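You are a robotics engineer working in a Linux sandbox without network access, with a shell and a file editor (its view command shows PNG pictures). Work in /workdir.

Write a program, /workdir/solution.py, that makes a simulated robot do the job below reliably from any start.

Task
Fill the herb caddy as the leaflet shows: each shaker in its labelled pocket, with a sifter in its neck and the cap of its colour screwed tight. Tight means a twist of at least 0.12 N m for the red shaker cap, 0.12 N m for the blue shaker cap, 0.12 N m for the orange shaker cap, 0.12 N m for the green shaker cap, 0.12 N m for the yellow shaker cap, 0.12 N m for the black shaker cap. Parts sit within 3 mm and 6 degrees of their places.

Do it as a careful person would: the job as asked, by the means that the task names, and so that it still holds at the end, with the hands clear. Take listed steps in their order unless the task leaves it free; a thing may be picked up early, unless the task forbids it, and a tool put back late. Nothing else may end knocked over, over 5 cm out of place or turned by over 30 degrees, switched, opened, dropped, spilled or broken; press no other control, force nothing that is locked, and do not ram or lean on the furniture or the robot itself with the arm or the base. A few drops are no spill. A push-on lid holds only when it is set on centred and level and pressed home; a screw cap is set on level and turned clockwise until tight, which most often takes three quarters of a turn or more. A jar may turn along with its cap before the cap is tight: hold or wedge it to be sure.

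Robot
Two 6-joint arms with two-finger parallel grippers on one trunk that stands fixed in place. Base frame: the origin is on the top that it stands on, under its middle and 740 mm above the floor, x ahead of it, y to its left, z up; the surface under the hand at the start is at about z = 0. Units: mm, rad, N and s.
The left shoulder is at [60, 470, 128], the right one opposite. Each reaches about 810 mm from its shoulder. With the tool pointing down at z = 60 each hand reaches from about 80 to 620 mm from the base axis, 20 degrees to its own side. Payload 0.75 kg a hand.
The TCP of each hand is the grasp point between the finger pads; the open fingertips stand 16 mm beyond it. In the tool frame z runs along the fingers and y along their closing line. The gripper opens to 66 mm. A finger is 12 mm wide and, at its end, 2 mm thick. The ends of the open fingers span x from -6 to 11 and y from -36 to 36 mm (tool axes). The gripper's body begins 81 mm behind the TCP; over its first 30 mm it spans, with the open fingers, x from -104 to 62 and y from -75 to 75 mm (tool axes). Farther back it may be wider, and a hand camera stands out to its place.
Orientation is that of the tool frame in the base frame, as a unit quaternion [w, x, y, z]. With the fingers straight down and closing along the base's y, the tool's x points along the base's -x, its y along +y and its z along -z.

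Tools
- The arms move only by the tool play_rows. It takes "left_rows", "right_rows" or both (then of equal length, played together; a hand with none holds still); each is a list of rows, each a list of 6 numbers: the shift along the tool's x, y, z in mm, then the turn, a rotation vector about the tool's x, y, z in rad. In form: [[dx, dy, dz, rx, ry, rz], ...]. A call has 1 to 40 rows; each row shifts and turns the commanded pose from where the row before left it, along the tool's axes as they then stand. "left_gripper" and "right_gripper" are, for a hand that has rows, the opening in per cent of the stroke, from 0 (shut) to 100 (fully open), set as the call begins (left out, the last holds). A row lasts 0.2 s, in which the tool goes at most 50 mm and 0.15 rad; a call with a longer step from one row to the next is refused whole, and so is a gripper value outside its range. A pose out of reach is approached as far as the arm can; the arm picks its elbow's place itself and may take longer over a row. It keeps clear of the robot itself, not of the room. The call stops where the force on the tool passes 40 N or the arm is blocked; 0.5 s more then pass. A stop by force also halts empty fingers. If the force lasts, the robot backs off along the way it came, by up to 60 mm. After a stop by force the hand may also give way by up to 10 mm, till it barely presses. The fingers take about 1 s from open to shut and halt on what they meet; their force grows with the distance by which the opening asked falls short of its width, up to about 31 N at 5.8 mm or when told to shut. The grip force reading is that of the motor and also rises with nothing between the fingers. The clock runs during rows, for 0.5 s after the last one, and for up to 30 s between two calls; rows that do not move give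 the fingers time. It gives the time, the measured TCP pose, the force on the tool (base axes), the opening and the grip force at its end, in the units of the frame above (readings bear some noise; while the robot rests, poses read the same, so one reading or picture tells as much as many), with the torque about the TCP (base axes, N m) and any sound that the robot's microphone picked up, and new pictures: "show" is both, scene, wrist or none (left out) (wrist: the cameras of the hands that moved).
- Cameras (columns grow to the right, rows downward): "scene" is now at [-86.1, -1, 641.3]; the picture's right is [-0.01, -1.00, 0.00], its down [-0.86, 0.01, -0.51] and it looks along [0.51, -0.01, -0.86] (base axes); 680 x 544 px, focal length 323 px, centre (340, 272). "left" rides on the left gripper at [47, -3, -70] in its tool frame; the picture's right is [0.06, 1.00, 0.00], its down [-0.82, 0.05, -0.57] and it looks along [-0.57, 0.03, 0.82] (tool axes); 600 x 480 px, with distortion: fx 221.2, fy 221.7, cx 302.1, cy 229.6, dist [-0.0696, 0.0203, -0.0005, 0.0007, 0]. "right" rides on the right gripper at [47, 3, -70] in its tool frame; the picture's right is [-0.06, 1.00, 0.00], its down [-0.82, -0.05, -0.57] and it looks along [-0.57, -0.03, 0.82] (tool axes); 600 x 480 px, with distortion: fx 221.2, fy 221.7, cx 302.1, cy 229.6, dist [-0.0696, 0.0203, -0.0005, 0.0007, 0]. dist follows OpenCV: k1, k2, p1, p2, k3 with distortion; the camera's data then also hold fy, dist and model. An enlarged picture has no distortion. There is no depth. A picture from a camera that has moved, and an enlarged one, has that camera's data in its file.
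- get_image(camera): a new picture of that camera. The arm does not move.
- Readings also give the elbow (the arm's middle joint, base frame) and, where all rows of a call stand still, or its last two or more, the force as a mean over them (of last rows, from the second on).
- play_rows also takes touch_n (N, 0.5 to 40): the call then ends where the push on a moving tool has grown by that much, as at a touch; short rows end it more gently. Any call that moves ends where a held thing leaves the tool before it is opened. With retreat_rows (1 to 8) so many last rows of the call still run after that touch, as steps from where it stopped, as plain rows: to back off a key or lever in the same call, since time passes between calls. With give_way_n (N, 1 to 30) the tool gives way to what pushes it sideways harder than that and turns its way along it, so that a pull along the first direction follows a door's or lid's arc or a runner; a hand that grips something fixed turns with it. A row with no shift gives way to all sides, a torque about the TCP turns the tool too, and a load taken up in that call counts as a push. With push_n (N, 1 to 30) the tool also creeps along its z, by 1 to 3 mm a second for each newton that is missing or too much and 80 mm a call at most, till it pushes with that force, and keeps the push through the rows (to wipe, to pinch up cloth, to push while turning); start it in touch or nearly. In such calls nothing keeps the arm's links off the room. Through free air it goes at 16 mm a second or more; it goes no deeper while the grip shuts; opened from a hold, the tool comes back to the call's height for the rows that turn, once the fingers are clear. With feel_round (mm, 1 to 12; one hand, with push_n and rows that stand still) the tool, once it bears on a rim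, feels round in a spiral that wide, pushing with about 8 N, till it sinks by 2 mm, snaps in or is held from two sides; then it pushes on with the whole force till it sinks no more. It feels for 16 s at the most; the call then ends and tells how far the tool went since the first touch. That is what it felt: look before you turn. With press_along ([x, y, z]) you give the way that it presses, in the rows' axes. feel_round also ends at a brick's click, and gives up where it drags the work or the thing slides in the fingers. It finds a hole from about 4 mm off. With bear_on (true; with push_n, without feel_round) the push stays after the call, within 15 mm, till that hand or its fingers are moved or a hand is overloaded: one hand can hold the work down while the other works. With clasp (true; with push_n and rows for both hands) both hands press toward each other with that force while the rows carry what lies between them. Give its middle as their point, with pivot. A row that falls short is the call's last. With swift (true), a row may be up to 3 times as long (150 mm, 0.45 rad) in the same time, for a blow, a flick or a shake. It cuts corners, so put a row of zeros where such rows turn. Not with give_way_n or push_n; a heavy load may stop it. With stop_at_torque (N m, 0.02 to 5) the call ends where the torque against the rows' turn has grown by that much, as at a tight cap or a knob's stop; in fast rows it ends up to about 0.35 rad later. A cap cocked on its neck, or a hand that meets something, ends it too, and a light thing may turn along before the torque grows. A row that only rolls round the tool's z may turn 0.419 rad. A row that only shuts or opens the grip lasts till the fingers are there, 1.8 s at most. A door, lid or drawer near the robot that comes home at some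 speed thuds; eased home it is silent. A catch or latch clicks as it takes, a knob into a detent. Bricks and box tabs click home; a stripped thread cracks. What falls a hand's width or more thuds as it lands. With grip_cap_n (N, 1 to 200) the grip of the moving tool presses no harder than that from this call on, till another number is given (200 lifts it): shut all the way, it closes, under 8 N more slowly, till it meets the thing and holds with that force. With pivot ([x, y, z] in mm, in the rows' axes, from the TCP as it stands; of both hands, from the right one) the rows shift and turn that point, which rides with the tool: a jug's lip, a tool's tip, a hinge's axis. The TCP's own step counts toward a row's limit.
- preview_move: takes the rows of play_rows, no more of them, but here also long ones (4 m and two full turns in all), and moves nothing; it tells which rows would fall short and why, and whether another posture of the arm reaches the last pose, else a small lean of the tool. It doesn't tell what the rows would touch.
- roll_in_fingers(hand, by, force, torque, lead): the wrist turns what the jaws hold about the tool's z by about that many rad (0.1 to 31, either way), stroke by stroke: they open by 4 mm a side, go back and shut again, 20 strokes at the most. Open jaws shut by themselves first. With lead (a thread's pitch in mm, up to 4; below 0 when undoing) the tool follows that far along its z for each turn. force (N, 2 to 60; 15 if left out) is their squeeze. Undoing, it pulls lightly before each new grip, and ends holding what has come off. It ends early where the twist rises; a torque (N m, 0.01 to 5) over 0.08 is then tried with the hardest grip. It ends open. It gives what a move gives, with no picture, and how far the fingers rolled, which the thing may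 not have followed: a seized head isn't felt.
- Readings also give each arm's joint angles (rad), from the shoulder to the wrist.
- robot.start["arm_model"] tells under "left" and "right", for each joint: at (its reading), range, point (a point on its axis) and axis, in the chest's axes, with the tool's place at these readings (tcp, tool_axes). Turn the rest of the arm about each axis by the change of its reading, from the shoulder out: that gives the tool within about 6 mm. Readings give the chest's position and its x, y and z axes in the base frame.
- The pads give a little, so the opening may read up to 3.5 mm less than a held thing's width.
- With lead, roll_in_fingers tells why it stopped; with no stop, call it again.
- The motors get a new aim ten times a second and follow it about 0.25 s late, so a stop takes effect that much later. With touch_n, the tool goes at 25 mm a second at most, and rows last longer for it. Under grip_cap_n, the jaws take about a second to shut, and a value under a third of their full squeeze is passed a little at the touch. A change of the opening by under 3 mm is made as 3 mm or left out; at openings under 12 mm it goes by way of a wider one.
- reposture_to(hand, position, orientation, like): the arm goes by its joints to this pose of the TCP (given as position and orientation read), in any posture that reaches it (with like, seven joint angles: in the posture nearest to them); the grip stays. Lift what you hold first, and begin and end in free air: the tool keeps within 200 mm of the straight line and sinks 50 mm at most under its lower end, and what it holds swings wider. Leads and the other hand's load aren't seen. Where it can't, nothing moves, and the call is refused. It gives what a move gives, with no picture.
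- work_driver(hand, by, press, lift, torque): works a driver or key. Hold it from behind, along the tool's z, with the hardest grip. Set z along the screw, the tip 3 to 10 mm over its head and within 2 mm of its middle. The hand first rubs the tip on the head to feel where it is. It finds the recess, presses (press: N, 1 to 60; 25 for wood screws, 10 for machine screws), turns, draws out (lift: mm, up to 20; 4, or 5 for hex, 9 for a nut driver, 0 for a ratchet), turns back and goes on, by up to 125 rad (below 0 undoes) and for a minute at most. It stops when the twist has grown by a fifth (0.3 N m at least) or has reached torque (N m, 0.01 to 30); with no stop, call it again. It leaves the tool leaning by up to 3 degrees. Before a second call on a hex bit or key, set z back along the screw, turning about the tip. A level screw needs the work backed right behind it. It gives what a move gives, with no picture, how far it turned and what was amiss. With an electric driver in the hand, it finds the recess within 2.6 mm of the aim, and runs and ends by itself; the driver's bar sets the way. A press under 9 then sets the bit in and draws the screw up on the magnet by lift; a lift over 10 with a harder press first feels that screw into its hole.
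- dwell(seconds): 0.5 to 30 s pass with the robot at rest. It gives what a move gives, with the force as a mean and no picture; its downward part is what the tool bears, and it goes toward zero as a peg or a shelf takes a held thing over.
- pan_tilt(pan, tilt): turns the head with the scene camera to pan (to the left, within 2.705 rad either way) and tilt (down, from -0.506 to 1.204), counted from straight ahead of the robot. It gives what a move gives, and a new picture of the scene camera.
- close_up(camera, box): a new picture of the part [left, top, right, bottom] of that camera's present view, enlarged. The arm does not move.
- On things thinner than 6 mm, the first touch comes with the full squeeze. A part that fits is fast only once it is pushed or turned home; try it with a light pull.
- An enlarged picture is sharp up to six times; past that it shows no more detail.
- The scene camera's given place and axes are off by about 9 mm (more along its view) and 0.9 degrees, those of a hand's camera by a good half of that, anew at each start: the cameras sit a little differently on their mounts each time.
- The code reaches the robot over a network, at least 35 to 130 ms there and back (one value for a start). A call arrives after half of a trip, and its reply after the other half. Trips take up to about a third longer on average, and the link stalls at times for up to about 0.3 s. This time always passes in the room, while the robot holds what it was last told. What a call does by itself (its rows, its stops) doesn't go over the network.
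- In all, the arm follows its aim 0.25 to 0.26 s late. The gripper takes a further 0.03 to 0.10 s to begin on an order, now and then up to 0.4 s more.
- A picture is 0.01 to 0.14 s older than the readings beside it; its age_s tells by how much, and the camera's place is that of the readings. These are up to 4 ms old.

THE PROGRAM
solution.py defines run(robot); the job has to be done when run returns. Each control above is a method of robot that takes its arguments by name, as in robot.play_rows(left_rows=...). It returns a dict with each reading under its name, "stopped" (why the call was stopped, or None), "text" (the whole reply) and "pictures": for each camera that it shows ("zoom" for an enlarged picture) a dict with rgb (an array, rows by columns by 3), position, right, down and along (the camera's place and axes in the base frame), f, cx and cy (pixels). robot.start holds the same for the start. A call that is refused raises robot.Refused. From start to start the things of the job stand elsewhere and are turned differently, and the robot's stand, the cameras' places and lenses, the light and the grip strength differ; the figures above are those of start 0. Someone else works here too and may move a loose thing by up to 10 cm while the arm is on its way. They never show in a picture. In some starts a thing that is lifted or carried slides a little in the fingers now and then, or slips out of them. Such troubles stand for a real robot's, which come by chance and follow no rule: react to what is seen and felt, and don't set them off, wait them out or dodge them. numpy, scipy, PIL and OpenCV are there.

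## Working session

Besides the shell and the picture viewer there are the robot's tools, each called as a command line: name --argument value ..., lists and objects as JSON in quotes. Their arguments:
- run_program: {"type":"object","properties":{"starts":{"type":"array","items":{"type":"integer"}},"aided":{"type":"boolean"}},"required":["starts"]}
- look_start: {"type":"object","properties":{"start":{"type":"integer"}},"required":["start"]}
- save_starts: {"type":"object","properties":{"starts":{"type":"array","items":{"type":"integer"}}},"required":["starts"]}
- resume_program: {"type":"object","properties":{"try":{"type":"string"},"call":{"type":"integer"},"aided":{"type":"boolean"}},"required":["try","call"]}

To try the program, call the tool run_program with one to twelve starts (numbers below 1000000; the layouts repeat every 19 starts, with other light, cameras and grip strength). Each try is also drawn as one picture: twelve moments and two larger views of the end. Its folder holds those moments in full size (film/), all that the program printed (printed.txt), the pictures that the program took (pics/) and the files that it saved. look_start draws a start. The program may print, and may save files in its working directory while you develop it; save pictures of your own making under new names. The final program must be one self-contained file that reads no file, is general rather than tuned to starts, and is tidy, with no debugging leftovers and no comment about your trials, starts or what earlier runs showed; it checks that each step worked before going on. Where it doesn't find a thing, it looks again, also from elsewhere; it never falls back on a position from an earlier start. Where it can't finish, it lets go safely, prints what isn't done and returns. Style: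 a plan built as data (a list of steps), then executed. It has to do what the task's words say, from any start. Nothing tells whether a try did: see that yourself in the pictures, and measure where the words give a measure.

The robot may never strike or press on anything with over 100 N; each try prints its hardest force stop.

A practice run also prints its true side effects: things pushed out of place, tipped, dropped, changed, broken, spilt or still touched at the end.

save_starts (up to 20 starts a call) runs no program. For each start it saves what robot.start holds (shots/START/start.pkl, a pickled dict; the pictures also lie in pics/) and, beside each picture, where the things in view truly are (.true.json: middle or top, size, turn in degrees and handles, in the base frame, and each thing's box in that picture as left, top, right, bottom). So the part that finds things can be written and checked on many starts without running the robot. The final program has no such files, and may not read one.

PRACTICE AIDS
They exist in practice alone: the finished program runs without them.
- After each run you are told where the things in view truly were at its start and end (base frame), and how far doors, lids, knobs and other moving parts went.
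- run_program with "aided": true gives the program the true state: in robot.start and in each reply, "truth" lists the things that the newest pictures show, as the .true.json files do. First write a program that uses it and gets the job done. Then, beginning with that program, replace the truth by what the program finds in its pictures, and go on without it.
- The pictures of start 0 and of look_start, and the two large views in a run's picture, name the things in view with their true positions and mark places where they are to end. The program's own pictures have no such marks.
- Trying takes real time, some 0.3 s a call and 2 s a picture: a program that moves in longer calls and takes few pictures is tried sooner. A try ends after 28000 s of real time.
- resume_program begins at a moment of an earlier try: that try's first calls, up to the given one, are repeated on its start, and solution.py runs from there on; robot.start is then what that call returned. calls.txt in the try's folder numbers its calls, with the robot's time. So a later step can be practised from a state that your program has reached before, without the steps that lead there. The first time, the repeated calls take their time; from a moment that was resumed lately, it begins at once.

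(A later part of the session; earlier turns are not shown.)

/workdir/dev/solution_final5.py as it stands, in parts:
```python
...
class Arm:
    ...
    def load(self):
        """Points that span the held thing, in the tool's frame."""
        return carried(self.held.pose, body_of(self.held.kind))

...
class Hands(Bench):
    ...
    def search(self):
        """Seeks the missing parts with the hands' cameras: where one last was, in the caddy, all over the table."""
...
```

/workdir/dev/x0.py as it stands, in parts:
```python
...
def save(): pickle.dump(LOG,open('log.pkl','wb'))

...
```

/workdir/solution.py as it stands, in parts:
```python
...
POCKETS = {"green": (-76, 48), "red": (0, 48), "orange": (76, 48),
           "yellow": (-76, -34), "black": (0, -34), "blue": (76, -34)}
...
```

```bash
cd /workdir && sed -n 1985,2373p solution.py
```

```text
ENTRIES = {"shaker": Entry(40.0, 20.5, 17.0, 3.0), "sifter": Entry(32.0, 6.0, 3.2, 4.0),
           "cap": Entry(35.0, 14.0, 10.0, 4.0), CAPPED: Entry(32.0, 20.5, 17.0, 3.0)}
# A sifter or a cap that sinks this far past its place has no shaker under it.
HOLLOW = 5.0
EASY_REACH, WORKING_REACH, LONGEST_SLIDE = 549.0, 557.0, 42.0
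# Twists as the wrist reads them, its own friction included: 0.12 N m is asked for, and a gentle one undoes no cap.
GENTLE, FIRM, TIGHT = 0.12, 0.18, 0.35
# How far the wrist rolls, how far it gives for each N m, and how far a shaker turns in its pocket.
WRIST_STOP, WRIST_GIVE, POCKET_PLAY = 2.85, 0.125, 0.12


class Job(Hands):
    """The steps of the plan; each can be called again after a trouble."""

    def __init__(self, robot):
        super().__init__(robot)
        self.doubted = None
        self.tight = set()

    def reach_to(self, places):
        """How far the nearer arm has to reach to each place."""
        return np.min([arm.chain.radius(places) for arm in self.arms], 0)

    # -- the caddy

    def best_slide(self, pockets):
        """The shift over bare table that brings these pockets within easy reach, the caddy staying near its home."""
        ring = grid(*[np.linspace(-half - 7, half + 7, 25) for half in CADDY_HALF])
        ring = carried(self.caddy, at_height(np.vstack([ring[0], ring[-1], ring[:, 0], ring[:, -1]]), 0))
        eye = self.overview.camera[:3, 3]

        def cost(shift):
            swept = np.vstack([ring + share * shift for share in (0.25, 0.5, 0.75, 1)])
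            in_front = swept + (eye - swept) * CADDY_TOP / eye[2]
            swept = swept[np.minimum(self.caddy_gap(swept), self.caddy_gap(in_front)) > 4]
            near = any((apart(swept, place_of(thing)) < 25).any() for thing in self.loose)
            blocked = shift.any() and (near or not self.bare(swept).all())
            strain = max(self.reach_to(pockets + shift).max() - EASY_REACH, 0)
            return 10 * strain + np.linalg.norm(shift) + 1e4 * blocked

        shifts = at_height(grid(np.arange(-90, 1, 3), np.arange(-90, 91, 3)).reshape(-1, 2), 0)
        astray = apart(self.caddy[:3, 3] + shifts, self.caddy_home)
        return min(shifts[astray <= max(LONGEST_SLIDE, *astray[~shifts.any(1)])], key=cost)

    def draw_caddy_near(self):
        """Slides the caddy a little, if a pocket is beyond both arms' reach, by a wall or a shaker in it."""
        pockets = np.array([self.pocket(colour)[:3, 3] for colour in POCKETS
                            if colour not in self.tight or ("shaker", colour) not in self.seated])
        if self.reach_to(pockets).max() < WORKING_REACH:
            return
        if any(arm.held for arm in self.arms):
            self.clear_hands()
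        shift = self.best_slide(pockets)
        if np.linalg.norm(shift) < 5:
            return
        if ("shaker", "red") in self.seated:
            handle = standing((*POCKETS["red"], POCKET_FLOOR + GRASPS["shaker"].height))
        else:
            handle = standing((*np.mean([POCKETS["red"], POCKETS["black"]], 0), CADDY_TOP - 13 + TIP))
        arm = self.use(self.nearer_arm(carried(self.caddy, handle[:3, 3])))
        own = min((0, np.pi), key=lambda own: abs(arm.chain.roll_for(self.caddy[:3, 3], yaw_of(self.caddy) + own)))
        handle = handle @ pointing_down(3 * heading(own), own)
        for height in (SAFE_HEIGHT + 20, handle[2, 3] + 30):
            arm.travel(raised(self.caddy @ handle, height), SAFE_HEIGHT, 56)
            self.check_caddy(arm)
        arm.move(self.caddy @ handle, speed=12)
        arm.grip(0)
        if not 33 < arm.opening < 46:
            raise Trouble("the fingers did not close on the caddy")
        start = arm.tool[:3, 3]
        arm.drag(shift)
        self.caddy = shifted(self.caddy, at_height(arm.tool[:3, 3] - start, 0))
        self.let_go(arm)
        self.check_caddy(arm)

    # -- bringing a part

    def fetch(self, kind, colour):
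        """Takes a part into a hand that reaches its pocket, by way of the table if it lies too far off."""
        self.draw_caddy_near()
        pocket = self.pocket(colour)[:3, 3]
        able = [arm for arm in self.arms if arm.chain.radius(pocket) < WORKING_REACH] or [self.nearer_arm(pocket)]

        def taker(thing):
            arms = [arm for arm in able if can_pick(arm, place_of(thing))]
            return min(arms or self.arms, key=lambda arm: arm.chain.radius(place_of(thing)))

        holder = next((arm for arm in self.arms if arm.held), None)
        if holder is None:
            things = [thing for thing in self.loose if thing.kind == kind and thing.colour in (colour, None)]
            if not things:
                raise Trouble(f"no {kind} is to be found")
            takers = [taker(thing) for thing in things]
            thing = min(things, key=lambda thing: (slant_of(thing.pose) > 0.1, taker(thing) not in able,
                                                   -takers.count(taker(thing)), apart(place_of(thing), pocket)))
            holder = taker(thing)
            self.pick(holder, thing)
        for _ in range(3):
            if holder in able and not askew(holder.held):
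                return self.use(holder)
            thing = self.set_down(holder, self.arms)
            holder = taker(thing)
            self.pick(holder, thing)
        raise Trouble(f"the {kind} cannot be brought to its place")

    # -- putting it in

    def note_shaker(self, colour, seen):
        """Keeps where a shaker stands, as far as its pocket's play allows."""
        seat = inverse(self.caddy) @ seen
        place = POCKETS[colour] + np.clip(seat[:2, 3] - POCKETS[colour], -2.5, 2.5)
        self.seated["shaker", colour] = standing(at_height(place, POCKET_FLOOR), yaw_of(seat))

    def check_shaker(self, arm, colour):
        """Measures where a shaker stands in its pocket, if enough of it shows."""
        shaker = self.caddy @ self.seated["shaker", colour]
        view = self.towards(arm, arm.look(carried(shaker, 1.2 * body_of("shaker"))), shaker[:3, 3])
        fit = find_near(view, "shaker", colour, shaker, 2, IN_POCKET)
        if fit is not None:
            self.note_shaker(colour, fit.pose)

    def look_at(self, arm, kind, colour):
        """A part in the caddy as the hand now sees it, or None; and the pose that it should have."""
        caddy = self.fit_caddy(arm, arm.look(), on_table(self.caddy), NEAR_BY)
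        self.caddy = self.caddy if caddy is None else caddy
        place = self.caddy @ self.seated[kind, colour]
        return self.sight(arm, Thing(self.form_of(kind, colour), colour, place), 10, STANDING), place

    def check_pocket(self, colour):
        """Looks whether a shaker is still in its pocket: from the head and, in doubt, by hand from several sides."""
        self.stand_back()
        shaker = Thing(self.form_of("shaker", colour), colour, self.caddy @ self.seated["shaker", colour])
        arm = self.nearer_arm(place_of(shaker))
        fit = find_near(self.towards(arm, self.scene(ZONES[0]), place_of(shaker)), *shaker, 10, FROM_AFAR)
        if fit and sits(shaker._replace(pose=fit.pose), shaker.pose):
            return
        self.clear_hands()
        for roll in SEARCH_ROLLS:
            arm.last_place = carried(self.pocket(colour), HERB_TOP * UP)
            arm.travel(arm.chain.looking_at(arm.last_place, 200, roll), SAFE_HEIGHT + CADDY_TOP)
            seen, place = self.look_at(arm, "shaker", colour)
            if seen and sits(seen, place):
                return
            self.seek_caddy(arm)
        del self.seated["shaker", colour]
        raise Strayed(colour)

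    def insert(self, arm, colour):
        """Lowers the held part into its place, and keeps hold of it."""
        kind = arm.held.kind
        place = self.seat_for(kind, colour)
        yaw = self.carry(arm, place, ENTRIES[kind].view, place[:3, 3] - self.caddy[:3, 3])
        for attempt in range(5):
            self.check_caddy(arm)
            if kind not in SHAKERS:
                self.check_shaker(arm, colour)
            if not self.check_held(arm, doubted=attempt > 0) or askew(arm.held):
                raise Trouble(f"the {kind} does not sit well in the fingers")
            place = self.seat_for(kind, colour)
            if self.lower(arm, place, self.wind_up(arm) if kind == "cap" else yaw, feel=attempt > 1):
                self.seat(kind, colour, yaw_of(arm.tool @ arm.held.pose))
                return
            hollow = (arm.tool @ arm.held.pose)[2, 3] < place[2, 3] - HOLLOW
            arm.relax()
            arm.move(raised(arm.tool, self.holding(arm, place, yaw, ENTRIES[kind].view)[2, 3]), speed=10, free=False)
            arm.move(self.holding(arm, place, yaw, ENTRIES[kind].view))
            if hollow:
                break
        if kind not in SHAKERS:
            self.check_pocket(colour)
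        raise Trouble(f"the {kind} does not go in")

    def lower(self, arm, place, yaw, feel):
        """Centres the held part over the rim and lets it in, if need be by feeling round; True if it rests there."""
        entry = ENTRIES[arm.held.kind]

        def height():
            return (arm.tool @ arm.held.pose)[2, 3] - place[2, 3]

        def below(level):
            return height() < level and apart((arm.tool @ arm.held.pose)[:3, 3], place[:3, 3]) < 6

        hover = arm.over(self.holding(arm, place, yaw, entry.rim), 5)
        arm.move(hover, speed=10)
        arm.settle(hover, arm.held.pose[:3, 3], level=0.6)
        for depth in (1, 3, 5.5):
            if not below(entry.inside):
                arm.dip(height() - entry.inside + depth)
        if feel and not below(entry.inside):
            arm.let_feel(arm.rows([STILL] * 3, push_n=10, feel_round=3))
            arm.relax()
        if not below(entry.inside):
            return False
        if height() > 7:
            arm.move(arm.over(self.holding(arm, place, yaw), 3), speed=6, free=False)
        for _ in range(4):
            before = height()
            arm.dip(min(before, 6) + entry.press)
            if not 2.5 < height() < before - 2:
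                break
        if arm.held.kind not in SHAKERS:
            for _ in range(3):
                if -HOLLOW < height() < -1.5:
                    arm.dip(entry.press)
            if height() < -HOLLOW:
                return False
            self.check_held(arm)
        return below(3.5) and slant_of(arm.tool @ arm.held.pose) < 0.12

    def confirm(self, arm, kind, colour):
        """Looks whether a part that has been let go sits in its place, and gives its pose.

        After a second look in vain the part is taken out again or, if it is not seen, counts as loose;
        but first the shaker under it is looked at, and on that a cap that was felt to be tight is left.
        """
        seen, place = self.look_at(arm, kind, colour)
        again, self.doubted = self.doubted == (kind, colour), None
        if seen and sits(seen, place):
            if kind == "shaker":
                self.note_shaker(colour, seen.pose)
            return seen.pose
        if not again:
            self.doubted = kind, colour
            self.seek_caddy(arm)
        else:
            if kind != "shaker":
                self.check_pocket(colour)
                if colour in self.tight:
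                    return place
            del self.seated[kind, colour]
            if seen:
                self.pick(arm, seen._replace(colour=None if kind == "sifter" else colour))
        raise Trouble(f"the {kind} does not sit in its place")

    def is_seated(self, kind, colour):
        """Whether a part is in its place; first, with empty hands, all that is missing is sought."""
        if not any(arm.held for arm in self.arms):
            self.search()
        return (kind, colour) in self.seated

    def put_in(self, kind, colour):
        if kind == "sifter" and ("cap", colour) in self.seated:
            return
        if not self.is_seated(kind, colour):
            arm = self.fetch(self.form_of(kind, colour), colour)
            self.insert(arm, colour)
            self.let_go(arm)
        else:
            arm = self.hover_over(colour)
        self.confirm(arm, kind, colour)

    def hover_over(self, colour):
        pocket = self.pocket(colour)[:3, 3]
        arm = self.use(self.nearer_arm(pocket))
        roll = np.clip(arm.chain.roll_for(pocket, bearing(pocket - self.caddy[:3, 3])), -FULL_ROLL, FULL_ROLL)
        yaw = bearing(pocket - arm.chain.shoulder) + roll
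        arm.travel(pointing_down(at_height(pocket, SAFE_HEIGHT), yaw), SAFE_HEIGHT, STROKE)
        return arm

    # -- screwing a cap

    def wind_up(self, arm):
        """Rolls the free hand back as far as it goes; gives its heading."""
        arm.roll(-FULL_ROLL - arm.wrist, 0.35)
        return yaw_of(arm.tool)

    def nip_up(self, arm):
        """Turns on in small steps, reading the twist at rest; True once it is high, or has long been firm."""
        firm = 0
        for step in range(30):
            if arm.wrist > WRIST_STOP + 0.06 or step > 5 and not firm:
                break
            arm.roll(0.025, 0.025)
            firm += arm.twist > FIRM
            if firm >= (2 if arm.twist > TIGHT else 20):
                return True
        return False

    def ease_back(self, arm):
        """Turns a shaker by its tight cap back to the middle of its play, gently as long as it is wedged."""
        start = arm.wrist
        arm.roll(-WRIST_GIVE * arm.twist, 0.025)
        for _ in range(25):
            if arm.wrist < start - POCKET_PLAY / 3:
                arm.roll(start - POCKET_PLAY - arm.wrist, 0.025)
                return
            arm.roll(-0.008 if arm.twist > -GENTLE else 0.0, 0.025)

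    def twist(self, arm, colour):
        """Turns a gripped cap until it is tight or the wrist can go no farther; the square pocket holds the shaker."""
        start, seat = arm.wrist, self.seated["cap", colour]
        for _ in range(5):
            if arm.wrist > WRIST_STOP - 0.05 or not fingers_on(arm, "cap"):
                break
            arm.roll(min(3.8, WRIST_STOP - arm.wrist), 0.1, THREAD_PITCH, stop_at_torque=0.1)
            if (arm.reply["stopped"] or arm.twist > FIRM) and self.nip_up(arm):
                self.tight.add(colour)
                self.ease_back(arm)
                break
        sunk = np.inf if colour in self.tight else THREAD_PITCH * (arm.wrist - start) / (2 * np.pi)
        self.seated["cap", colour] = shifted(seat, -min(sunk, seat[2, 3] - POCKET_FLOOR - SCREWED_DOWN) * UP)
        self.let_go(arm, wiping=True)

    def screw_on(self, colour):
        if not self.is_seated("cap", colour):
            arm = self.fetch("cap", colour)
            self.insert(arm, colour)
            arm.held = None
            self.twist(arm, colour)
        else:
            arm = self.hover_over(colour)
        for _ in range(4):
            seen = self.confirm(arm, "cap", colour)
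            if colour in self.tight:
                return
            self.close_on(arm, Thing("cap", colour, standing(seen[:3, 3])), self.wind_up(arm))
            if self.seated["cap", colour][2, 3] > POCKET_FLOOR + NECK - 1:
                arm.dip(ENTRIES["cap"].press)
            self.twist(arm, colour)
        raise Trouble("the cap does not get tight")

    # -- troubles and the end

    def recover(self, afresh):
        """Frees the hands and looks at everything anew; a thing still held is set down only to start afresh."""
        for arm in self.arms:
            if arm.held:
                arm.move(raised(arm.tool, SAFE_HEIGHT - TIP + arm.load[:, 2].max()), speed=20, free=False)
            else:
                self.let_go(arm)
        self.survey()
        if afresh:
            self.clear_hands()

    def clear_hands(self):
        """Leaves both hands empty and clear of the work."""
        for arm in self.arms:
            if arm.held:
                self.set_down(arm, [arm])
            self.park(arm)


ORDER = ("orange", "red", "green", "blue", "black", "yellow")
Step = namedtuple("Step", "words action arguments")
PLAN = ([Step("find the caddy and its parts", Job.survey, ())]
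        + [Step(f"calibrate the {side} arm", Job.calibrate, (side,)) for side in ("right", "left")]
        + [Step("look for any part that the head did not find", Job.search, ())]
        + [Step(f"stand the {colour} shaker in its pocket", Job.put_in, ("shaker", colour)) for colour in ORDER]
        + [Step(f"put a sifter in the {colour} shaker", Job.put_in, ("sifter", colour)) for colour in ORDER]
        + [Step(f"screw the {colour} cap tight", Job.screw_on, (colour,)) for colour in ORDER]
        + [Step(f"see that the {colour} shaker is in its place", Job.check_pocket, (colour,)) for colour in ORDER]
        + [Step("clear the hands", Job.clear_hands, ())])
ATTEMPTS, SETBACKS = 7, 4


def carry_out(job, step):
    """Tries a step, again after each trouble; True once it has worked."""
    for attempt in range(ATTEMPTS):
        try:
            if attempt:
                job.recover(afresh=attempt > 1)
            step.action(job, *step.arguments)
            return True
        except (Trouble, job.robot.Refused, ValueError) as trouble:
            print(f"{step.words}: {trouble}")
    return False


def work_through(job, steps):
    """Carries out steps, and again those for a shaker that has left its pocket; gives the ones not done."""
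    for _ in range(SETBACKS):
        try:
            while steps and carry_out(job, steps[0]):
                steps = steps[1:]
            break
        except Strayed as strayed:
            colour, = strayed.args
            print(f"{steps[0].words}: the {colour} shaker has left its pocket")
            steps = [step for step in PLAN if step in steps or colour in step.arguments]
    return steps


def run(robot):
    job = Job(robot)
    left = work_through(job, PLAN)
    with suppress(Strayed):
        if left and carry_out(job, PLAN[-1]):
            left = left[:-1]
    print("Not done: " + "; ".join(step.words for step in left) if left else "The caddy is filled.")
```

```bash
cd /workdir && ls runs/093_start720/pics | grep png | sort -n | sed -n 20,60p; python3 - <<'E'
from PIL import Image
d='runs/093_start720/'
import glob,re
sc=sorted(glob.glob(d+'pics/*_scene.png'),key=lambda p:int(re.search(r'/(\d+)_scene',p).group(1)))
print(sc)
ims=[Image.open(p).convert('RGB') for p in sc[1:4]]+[Image.open(d+'film/03_189s.png').convert('RGB')]
W=Image.new('RGB',(1280,800))
for i,im in enumerate(ims):
    print(im.size)
    W.paste(im.crop((200,150,520,350)).resize((640,400),Image.LANCZOS),((i%2)*640,(i//2)*400))
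W.save('/tmp/c720.png')
E
```

```text
061_left.png
064_left.png
068_left.png
072_left.png
078_right.png
081_right.png
084_right.png
095_scene.png
096_zoom.png
097_zoom.png
098_zoom.png
102_zoom.png
104_zoom.png
111_zoom.png
116_right.png
117_zoom.png
130_right.png
131_zoom.png
135_zoom.png
137_zoom.png
143_zoom.png
147_right.png
148_zoom.png
158_right.png
159_zoom.png
165_zoom.png
167_zoom.png
173_zoom.png
178_left.png
179_zoom.png
193_left.png
194_zoom.png
199_zoom.png
201_zoom.png
206_zoom.png
211_zoom.png
222_zoom.png
224_zoom.png
230_zoom.png
235_right.png
236_zoom.png
['runs/093_start720/pics/000_scene.png', 'runs/093_start720/pics/006_scene.png', 'runs/093_start720/pics/095_scene.png', 'runs/093_start720/pics/1026_scene.png', 'runs/093_start720/pics/1028_scene.png', 'runs/093_start720/pics/1030_scene.png', 'runs/093_start720/pics/1032_scene.png', 'runs/093_start720/pics/1034_scene.png', 'runs/093_start720/pics/1036_scene.png']
(680, 544)
(680, 544)
(680, 544)
(640, 400)
```

```bash
cd /workdir && python3 - <<'E'
from PIL import Image, ImageDraw
d='runs/093_start720/pics/'
names=['006_scene','095_scene','072_left','078_right','081_right','084_right']
W=Image.new('RGB',(1500,800))
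for i,n in enumerate(names):
    im=Image.open(d+n+'.png').convert('RGB')
    if 'scene' in n: im=im.crop((200,150,520,406))
    im=im.resize((500,400),Image.LANCZOS); ImageDraw.Draw(im).text((5,5),n,fill=(255,0,0))
    W.paste(im,((i%3)*500,(i//3)*400))
W.save('/tmp/c720.png')
E
for n in 072_left 078_right 081_right 084_right; do python3 -c "
import json;j=json.load(open('runs/093_start720/pics/$n.json'));print('$n',j.get('position'))"; done
```

```text
072_left [346.2, -47.0, 267.3]
078_right [375.7, -81.0, 220.5]
081_right [375.0, -83.9, 137.2]
084_right [319.9, -104.8, 294.1]
```

View /tmp/c720.png

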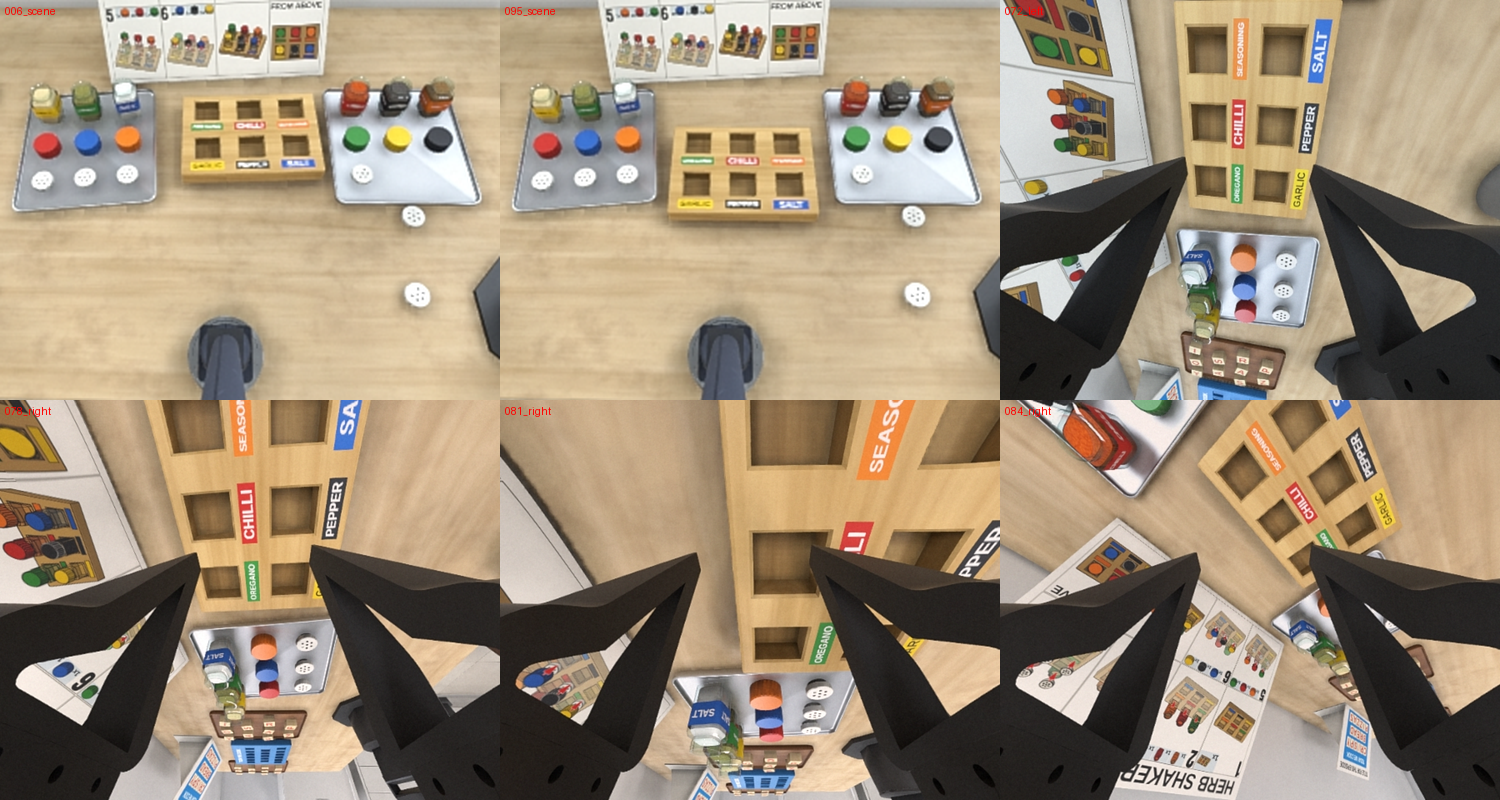

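```bash
cd /workdir && python3 - <<'E'
from PIL import Image, ImageDraw
for k in range(3):
    W=Image.new('RGB',(1800,1080))
    for i in range(4):
        n=712+4*k+i
        im=Image.open(f'runs/093_start{n}/film.png').convert('RGB').crop((170,680,530,896)).resize((900,540),Image.LANCZOS)
        ImageDraw.Draw(im).text((5,5),str(n),fill=(255,0,0))
        W.paste(im,((i%2)*900,(i//2)*540))
    W.save(f'/tmp/end{k}.png')
E
for n in $(seq 712 723); do echo "== $n"; cat runs/093_start$n/printed.txt; cmp runs/093_start$n/solution.py solution.py; done
```

```text
== 712
put a sifter in the green shaker: the part has slipped from the fingers
The caddy is filled.
== 713
stand the black shaker in its pocket: the part is not where it was
The caddy is filled.
== 714
The caddy is filled.
== 715
The caddy is filled.
== 716
The caddy is filled.
== 717
The caddy is filled.
== 718
The caddy is filled.
== 719
put a sifter in the blue shaker: the part has gone from under the hand
The caddy is filled.
== 720
stand the orange shaker in its pocket: the caddy was not where it had been
The caddy is filled.
== 721
The caddy is filled.
== 722
screw the red cap tight: the part has gone from under the hand
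The caddy is filled.
== 723
stand the green shaker in its pocket: the part has slipped from the fingers
screw the orange cap tight: the part has gone from under the hand
The caddy is filled.
```

View /tmp/end0.png

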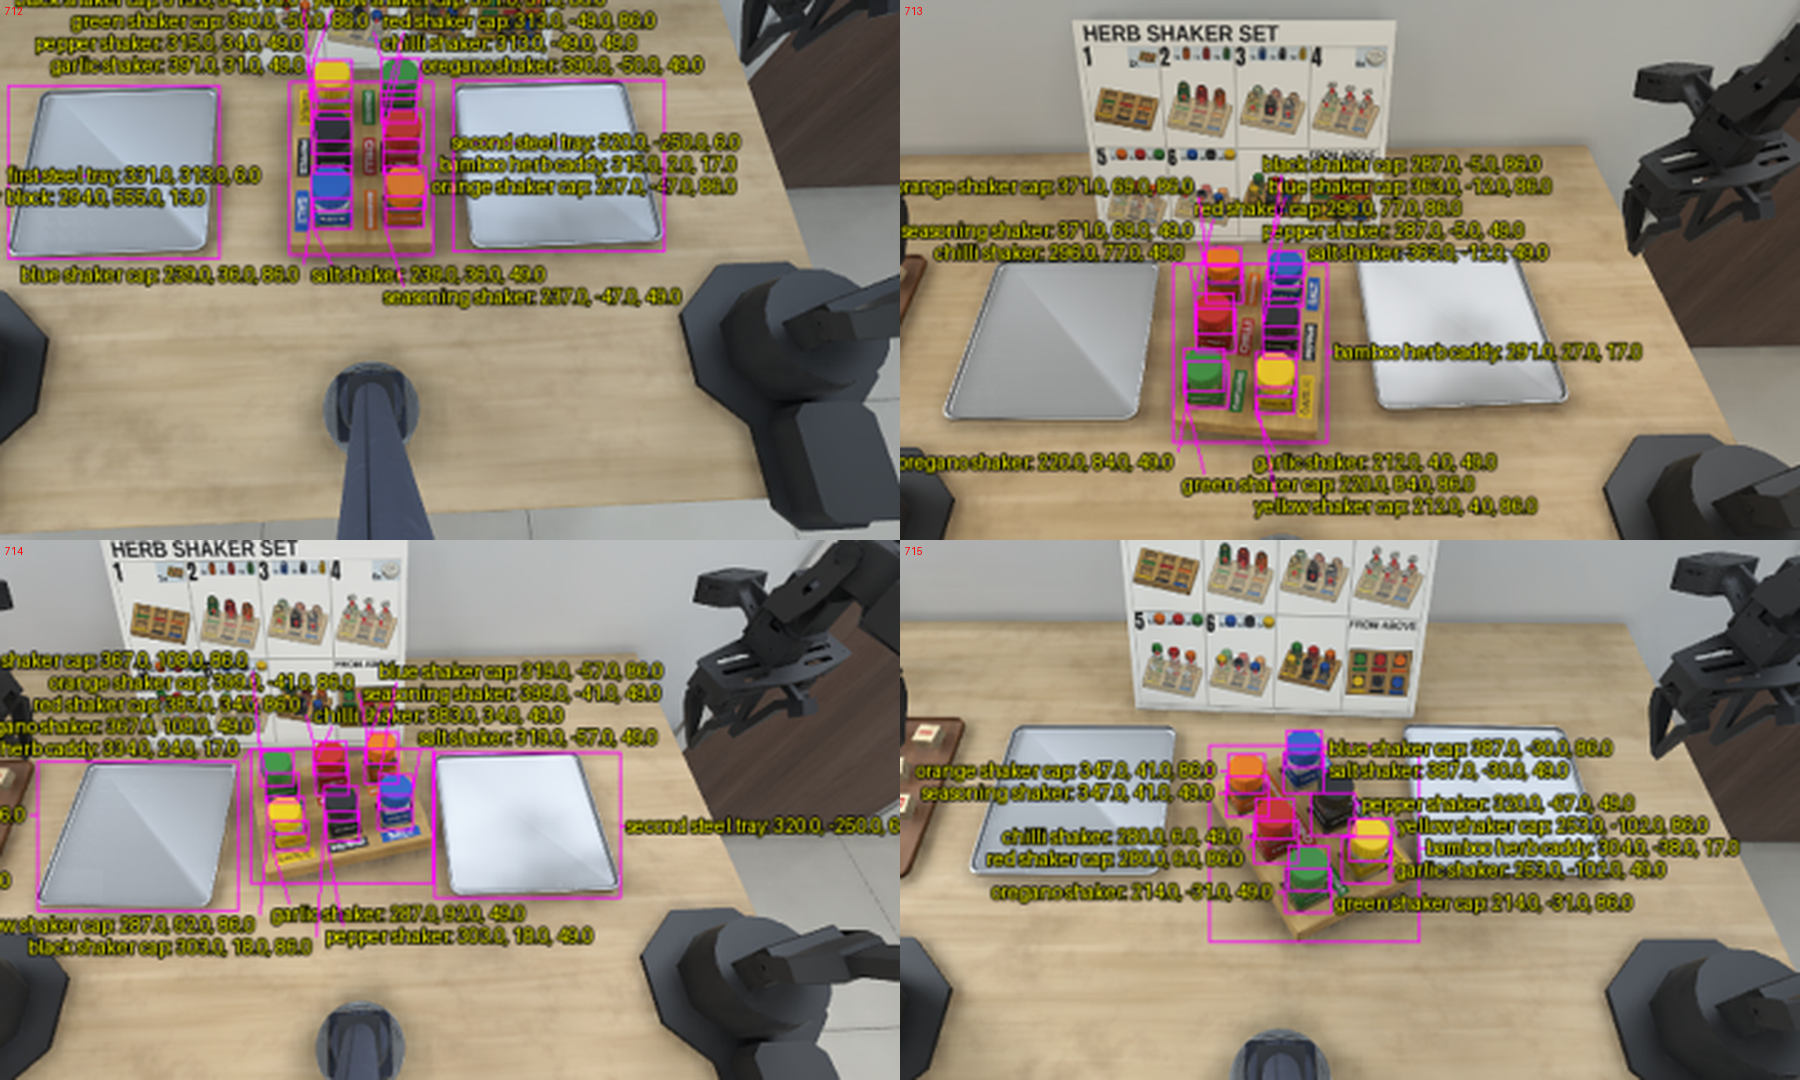

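View /tmp/end1.png

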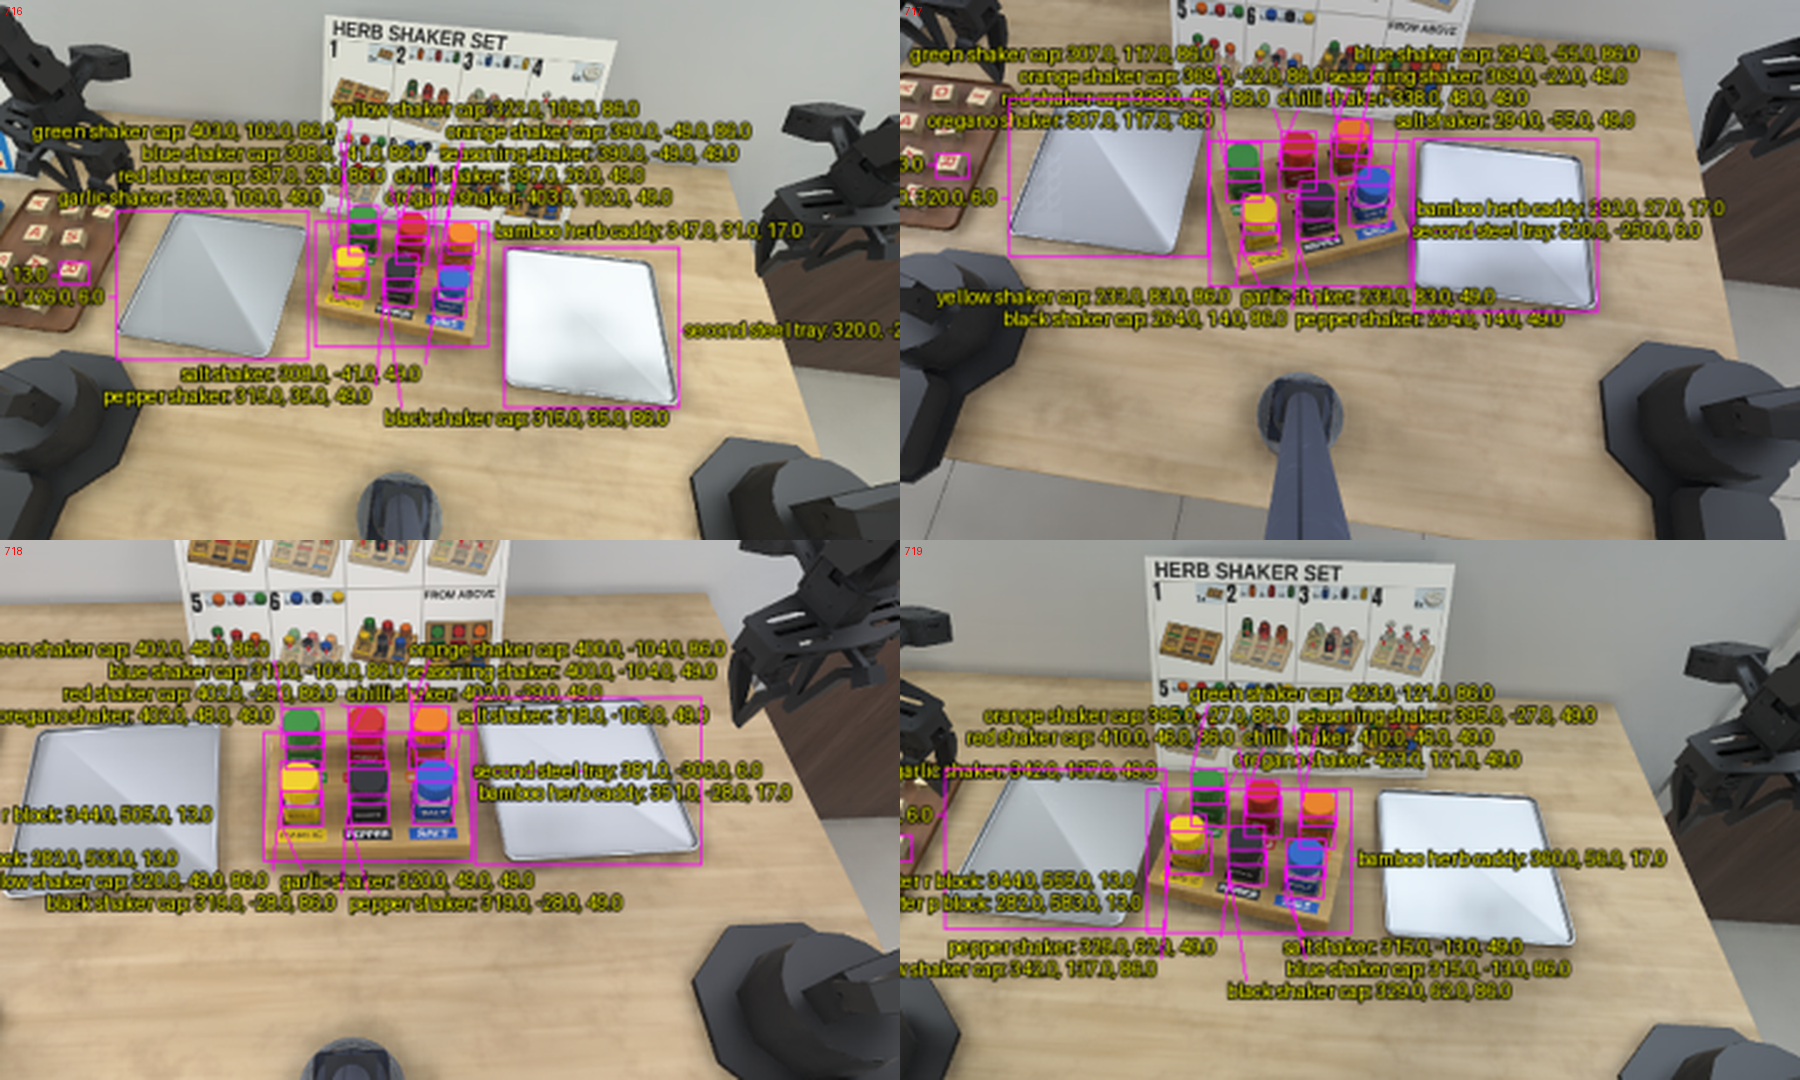

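View /tmp/end2.png

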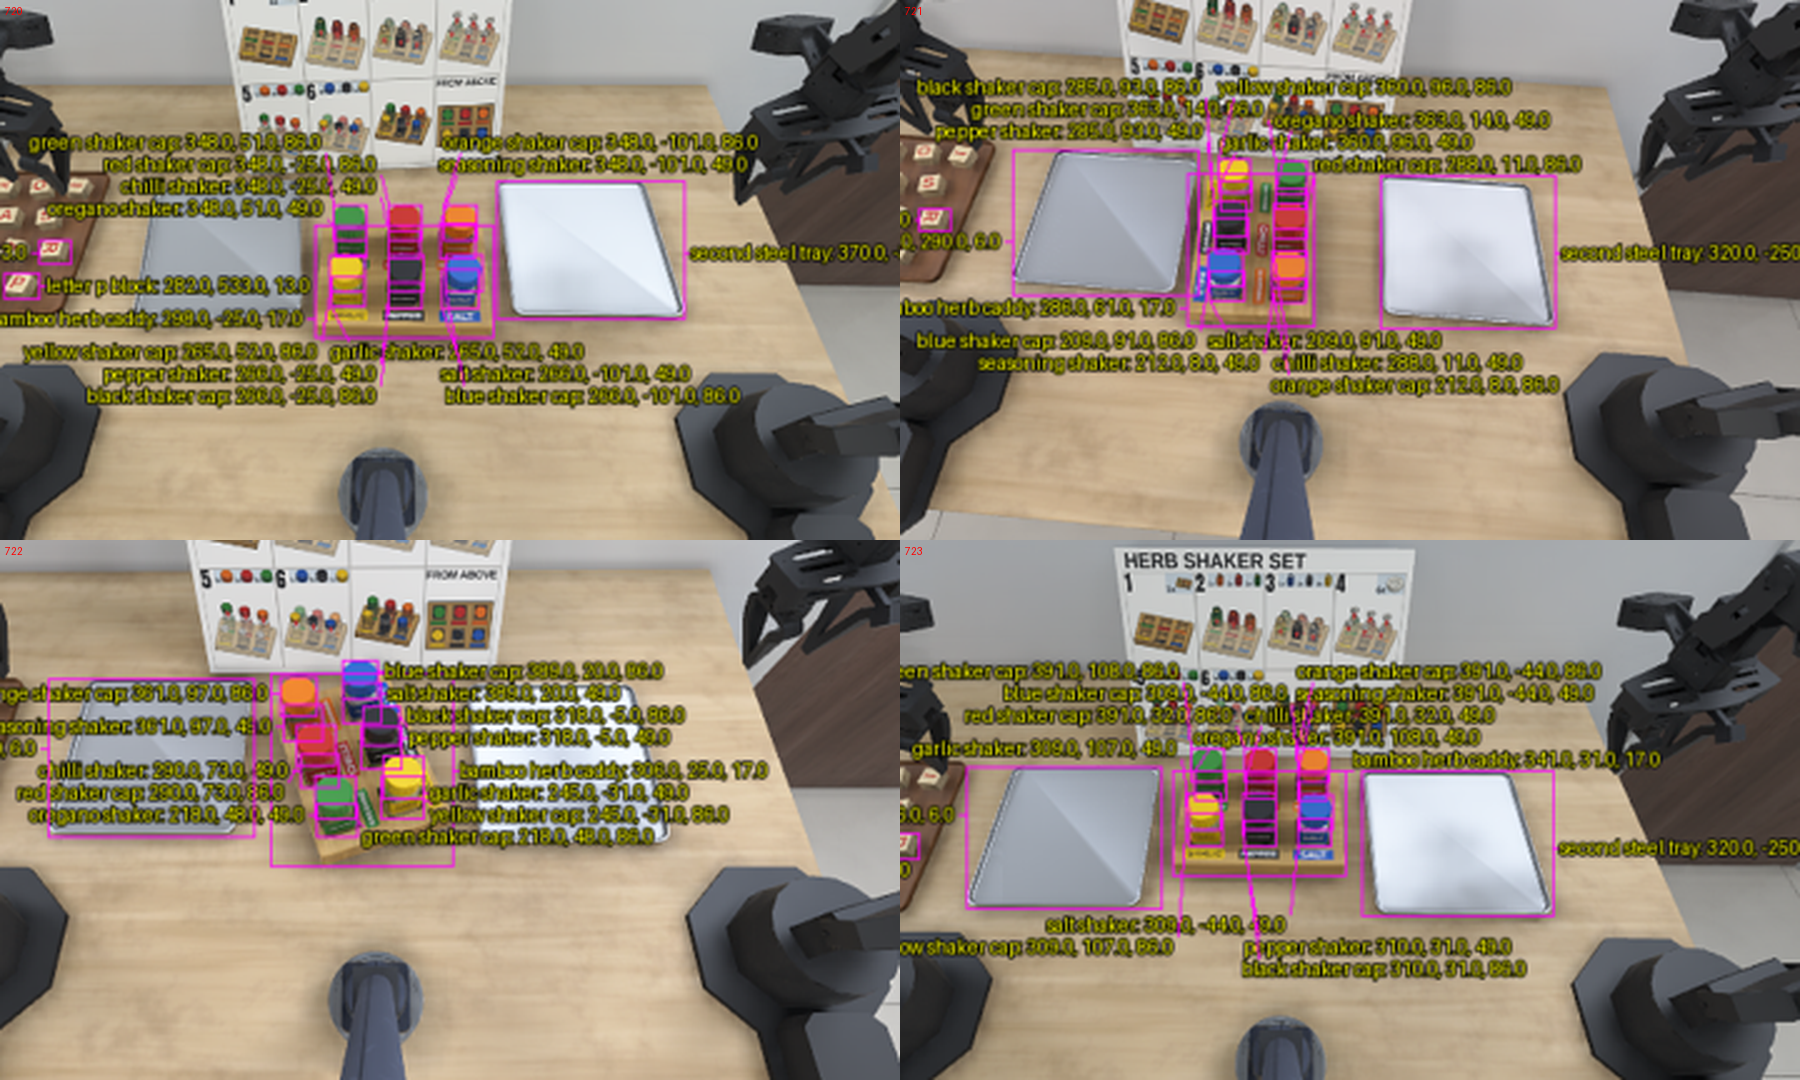

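```bash
cd /workdir && grep -n -A2 "^POCKETS" solution.py; python3 - <<'E'
import numpy as np, solution as S
order=['yellow','green','blue','red','black','orange']
P=np.array([S.POCKETS[c] for c in order],float)
D={712:[(315,2),(391,31),(390,-50),(239,36),(313,-49),(315,34),(237,-47)],
713:[(291,27),(212,4),(220,84),(363,-12),(296,77),(287,-5),(371,69)],
714:[(334,24),(287,92),(367,108),(319,-57),(383,34),(303,18),(399,-41)],
715:[(304,-38),(253,-102),(214,-31),(387,-30),(280,6),(320,-67),(347,41)],
716:[(347,31),(322,109),(403,102),(308,-41),(397,26),(315,35),(390,-49)],
717:[(292,27),(233,83),(307,117),(294,-55),(338,48),(264,14),(369,-22)],
718:[(351,-28),(320,49),(402,48),(318,-103),(402,-29),(319,-28),(400,-104)],
719:[(360,56),(342,137),(423,121),(315,-13),(410,46),(329,62),(395,-27)],
720:[(298,-25),(265,52),(348,51),(266,-101),(348,-25),(266,-25),(348,-101)],
721:[(286,61),(360,96),(363,14),(209,91),(288,11),(285,93),(212,8)],
722:[(306,25),(245,-31),(218,48),(389,20),(290,73),(318,-5),(361,97)],
723:[(341,31),(309,107),(391,108),(309,-44),(391,32),(310,31),(391,-44)]}
for n,v in D.items():
    v=np.array(v,float); q=(v[1:]-v[0])@[1,1j]; p=P@[1,1j]
    r=(q*p.conj()).sum(); r/=abs(r)
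    print(n, round(np.degrees(np.angle(r)),1), abs(q-p*r).round(1))
E
rm -rf __pycache__; grep -n -E "truth|open\(|imwrite|\.save\(|pickle|json" solution.py; md5sum solution.py
```

```text
18:POCKETS = {"green": (-76, 48), "red": (0, 48), "orange": (76, 48),
19-           "yellow": (-76, -34), "black": (0, -34), "blue": (76, -34)}
20-CADDY_HALF, CADDY_TOP, POCKET_FLOOR = np.array([120.0, 85.0]), 34.0, 12.0
712 178.6 [3.2 2.1 2.1 3.1 2.2 3. ]
713 -5.8 [3.1 1.5 2.6 2.3 1.9 2. ]
714 -78.1 [2.  1.7 2.7 2.  2.5 2.5]
715 28.5 [2.2 1.1 1.6 2.1 0.9 1. ]
716 -95.3 [2.1 1.3 1.9 2.3 2.1 2.2]
717 -65.9 [3.1 2.4 2.4 2.6 3.2 2.3]
718 -90.7 [2.1 2.1 2.  3.  2.  2. ]
719 -100.5 [1.5 2.1 2.4 3.1 2.4 1.8]
720 -89.9 [1.5 2.1 1.9 2.  2.  1.9]
721 -177.9 [1.9 1.9 1.2 2.  2.  2.3]
722 19.3 [1.3 2.8 2.  2.7 2.2 1.8]
723 -89.8 [2.3 2.4 2.1 2.2 3.  1.9]
553b24c0ac73f4571aac2be04fd29a1c  solution.py
```

```bash
cd /workdir && sed -n 14,46p solution.py; sed -n 335,346p solution.py; ls shots | head -30; f=$(ls shots/*/pics/*scene.true.json | head -1); echo $f; python3 - <<E
import json
j=json.load(open("$f"))
t=j if isinstance(j,list) else j.get('things',j)
for x in (t if isinstance(t,list) else t.items()):
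    s=json.dumps(x)
    if 'caddy' in s or 'garlic' in s or 'pocket' in s: print(s[:900])
E
```

```text
# ------------------------------------------------------------------ the things

# The leaflet's view from above: each pocket's middle in the caddy's frame.
POCKETS = {"green": (-76, 48), "red": (0, 48), "orange": (76, 48),
           "yellow": (-76, -34), "black": (0, -34), "blue": (76, -34)}
CADDY_HALF, CADDY_TOP, POCKET_FLOOR = np.array([120.0, 85.0]), 34.0, 12.0
LABEL_HALF, LABEL_SHIFT = np.array([28.0, 8.0]), np.array([0.0, -37.6])
SHAKER_HALF, SHAKER_TOP, SHAKER_CORNER, BAND = 21.15, 74.0, 7.2, (26.4, 52.4)
HERB_HALF, HERB_CORNER, HERB_FOOT, HERB_TOP = 18.6, 7.5, 4.5, 55.4
SIFTER_RADIUS, SIFTER_TOP, SIFTER_BEVEL = 17.8, 14.0, 1.1
HOLE_RADIUS, HOLE_RING, PLATE, PLUG_RADIUS, PLUG_BORE, PLUG_TOP = 2.0, 8.43, 2.0, 14.0, 12.4, 6.0
CAP_RADIUS, CAP_BORE, CAP_TOP, CAP_BEVEL, THREAD_PITCH = 21.9, 19.5, 22.4, 1.5, 4.0
# How high a sifter's foot stands in its shaker, which is also where a cap meets the thread; and a tight cap's.
NECK, SCREWED_DOWN = 68.0, 63.0
# With its cap on, a shaker is sought and handled as a kind of its own.
CAPPED = "capped shaker"
SHAKERS = ("shaker", CAPPED)


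class Trouble(Exception):
    """A step cannot be finished."""


class Strayed(Exception):
    """The shaker of this colour has left its pocket."""


# ------------------------------------------------------------------ geometry

UP = np.array([0.0, 0.0, 1.0])
DOWN = np.diag([-1.0, 1.0, -1.0])

def caddy_outline(eye, colour=None):
    edges = []
    for name, pocket in POCKETS.items():
        rim = ([(x, s * LABEL_HALF[1], 0, s) for s in (-1, 1) for x in np.linspace(-26, 26, 14)]
               + [(s * LABEL_HALF[0], y, s, 0) for s in (-1, 1) for y in np.linspace(-6, 6, 6)])
        rim = np.array(rim, float)
        out = at_height(rim[:, 2:], 0)
        edges.append(Edge(at_height(rim[:, :2] + pocket + LABEL_SHIFT, CADDY_TOP),
                          np.cross(UP, out), out, name, "wood", 2.0))
    return edges


0
1
10
11
116
117
12
13
135
136
14
15
154
155
16
17
173
174
18
192
193
2
21
22
3
4
40
41
5
59
shots/0/pics/000_scene.true.json
{"name": "bamboo herb caddy", "centre": [306.0, 25.0, 17.0], "size": [240.0, 170.0, 34.0], "yaw": 19.0, "tilt": 0, "foot_top_z": [0.0, 34.0], "box": [273, 209, 376, 318]}
{"name": "garlic shaker", "centre": [407.0, 371.0, 41.0], "size": [42.0, 42.0, 74.0], "yaw": -95.0, "tilt": 0, "foot_top_z": [4.0, 78.0], "box": [167, 206, 194, 236]}
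```

```bash
cd /workdir && cat > /tmp/off.py <<'E'
import numpy as np
P=np.array([(-76,-34),(-76,48),(76,-34),(0,48),(0,-34),(76,48)],float)
D={712:[(315,2),(391,31),(390,-50),(239,36),(313,-49),(315,34),(237,-47)],
713:[(291,27),(212,4),(220,84),(363,-12),(296,77),(287,-5),(371,69)],
714:[(334,24),(287,92),(367,108),(319,-57),(383,34),(303,18),(399,-41)],
715:[(304,-38),(253,-102),(214,-31),(387,-30),(280,6),(320,-67),(347,41)],
716:[(347,31),(322,109),(403,102),(308,-41),(397,26),(315,35),(390,-49)],
717:[(292,27),(233,83),(307,117),(294,-55),(338,48),(264,14),(369,-22)],
718:[(351,-28),(320,49),(402,48),(318,-103),(402,-29),(319,-28),(400,-104)],
719:[(360,56),(342,137),(423,121),(315,-13),(410,46),(329,62),(395,-27)],
720:[(298,-25),(265,52),(348,51),(266,-101),(348,-25),(266,-25),(348,-101)],
721:[(286,61),(360,96),(363,14),(209,91),(288,11),(285,93),(212,8)],
722:[(306,25),(245,-31),(218,48),(389,20),(290,73),(318,-5),(361,97)],
723:[(341,31),(309,107),(391,108),(309,-44),(391,32),(310,31),(391,-44)]}
R=[]
for n,v in D.items():
    v=np.array(v,float); q=(v[1:]-v[0])@[1,1j]; p=P@[1,1j]
    r=(q*p.conj()).sum(); r/=abs(r); d=q/r-p; R.append(d)
    print(n, round(np.degrees(np.angle(r))), 'mean offset in caddy axes', np.round(d.mean(),1))
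R=np.array(R); print('mean',R.mean().round(2),'max about mean',abs(R-R.mean()).max().round(2))
E
python3 /tmp/off.py
```

```text
712 179 mean offset in caddy axes (0.6+2.5j)
713 -6 mean offset in caddy axes (-0.4+2.2j)
714 -78 mean offset in caddy axes (0.2+2.2j)
715 29 mean offset in caddy axes (0.2+1.4j)
716 -95 mean offset in caddy axes (-0.1+1.9j)
717 -66 mean offset in caddy axes (0.1+2.6j)
718 -91 mean offset in caddy axes (-0.3+2.2j)
719 -101 mean offset in caddy axes (-0+2.2j)
720 -90 mean offset in caddy axes (-0.2+1.8j)
721 -178 mean offset in caddy axes (0.2+1.8j)
722 19 mean offset in caddy axes (0.5+2j)
723 -90 mean offset in caddy axes (-0.6+2.2j)
mean (0.01+2.08j) max about mean 1.46
```

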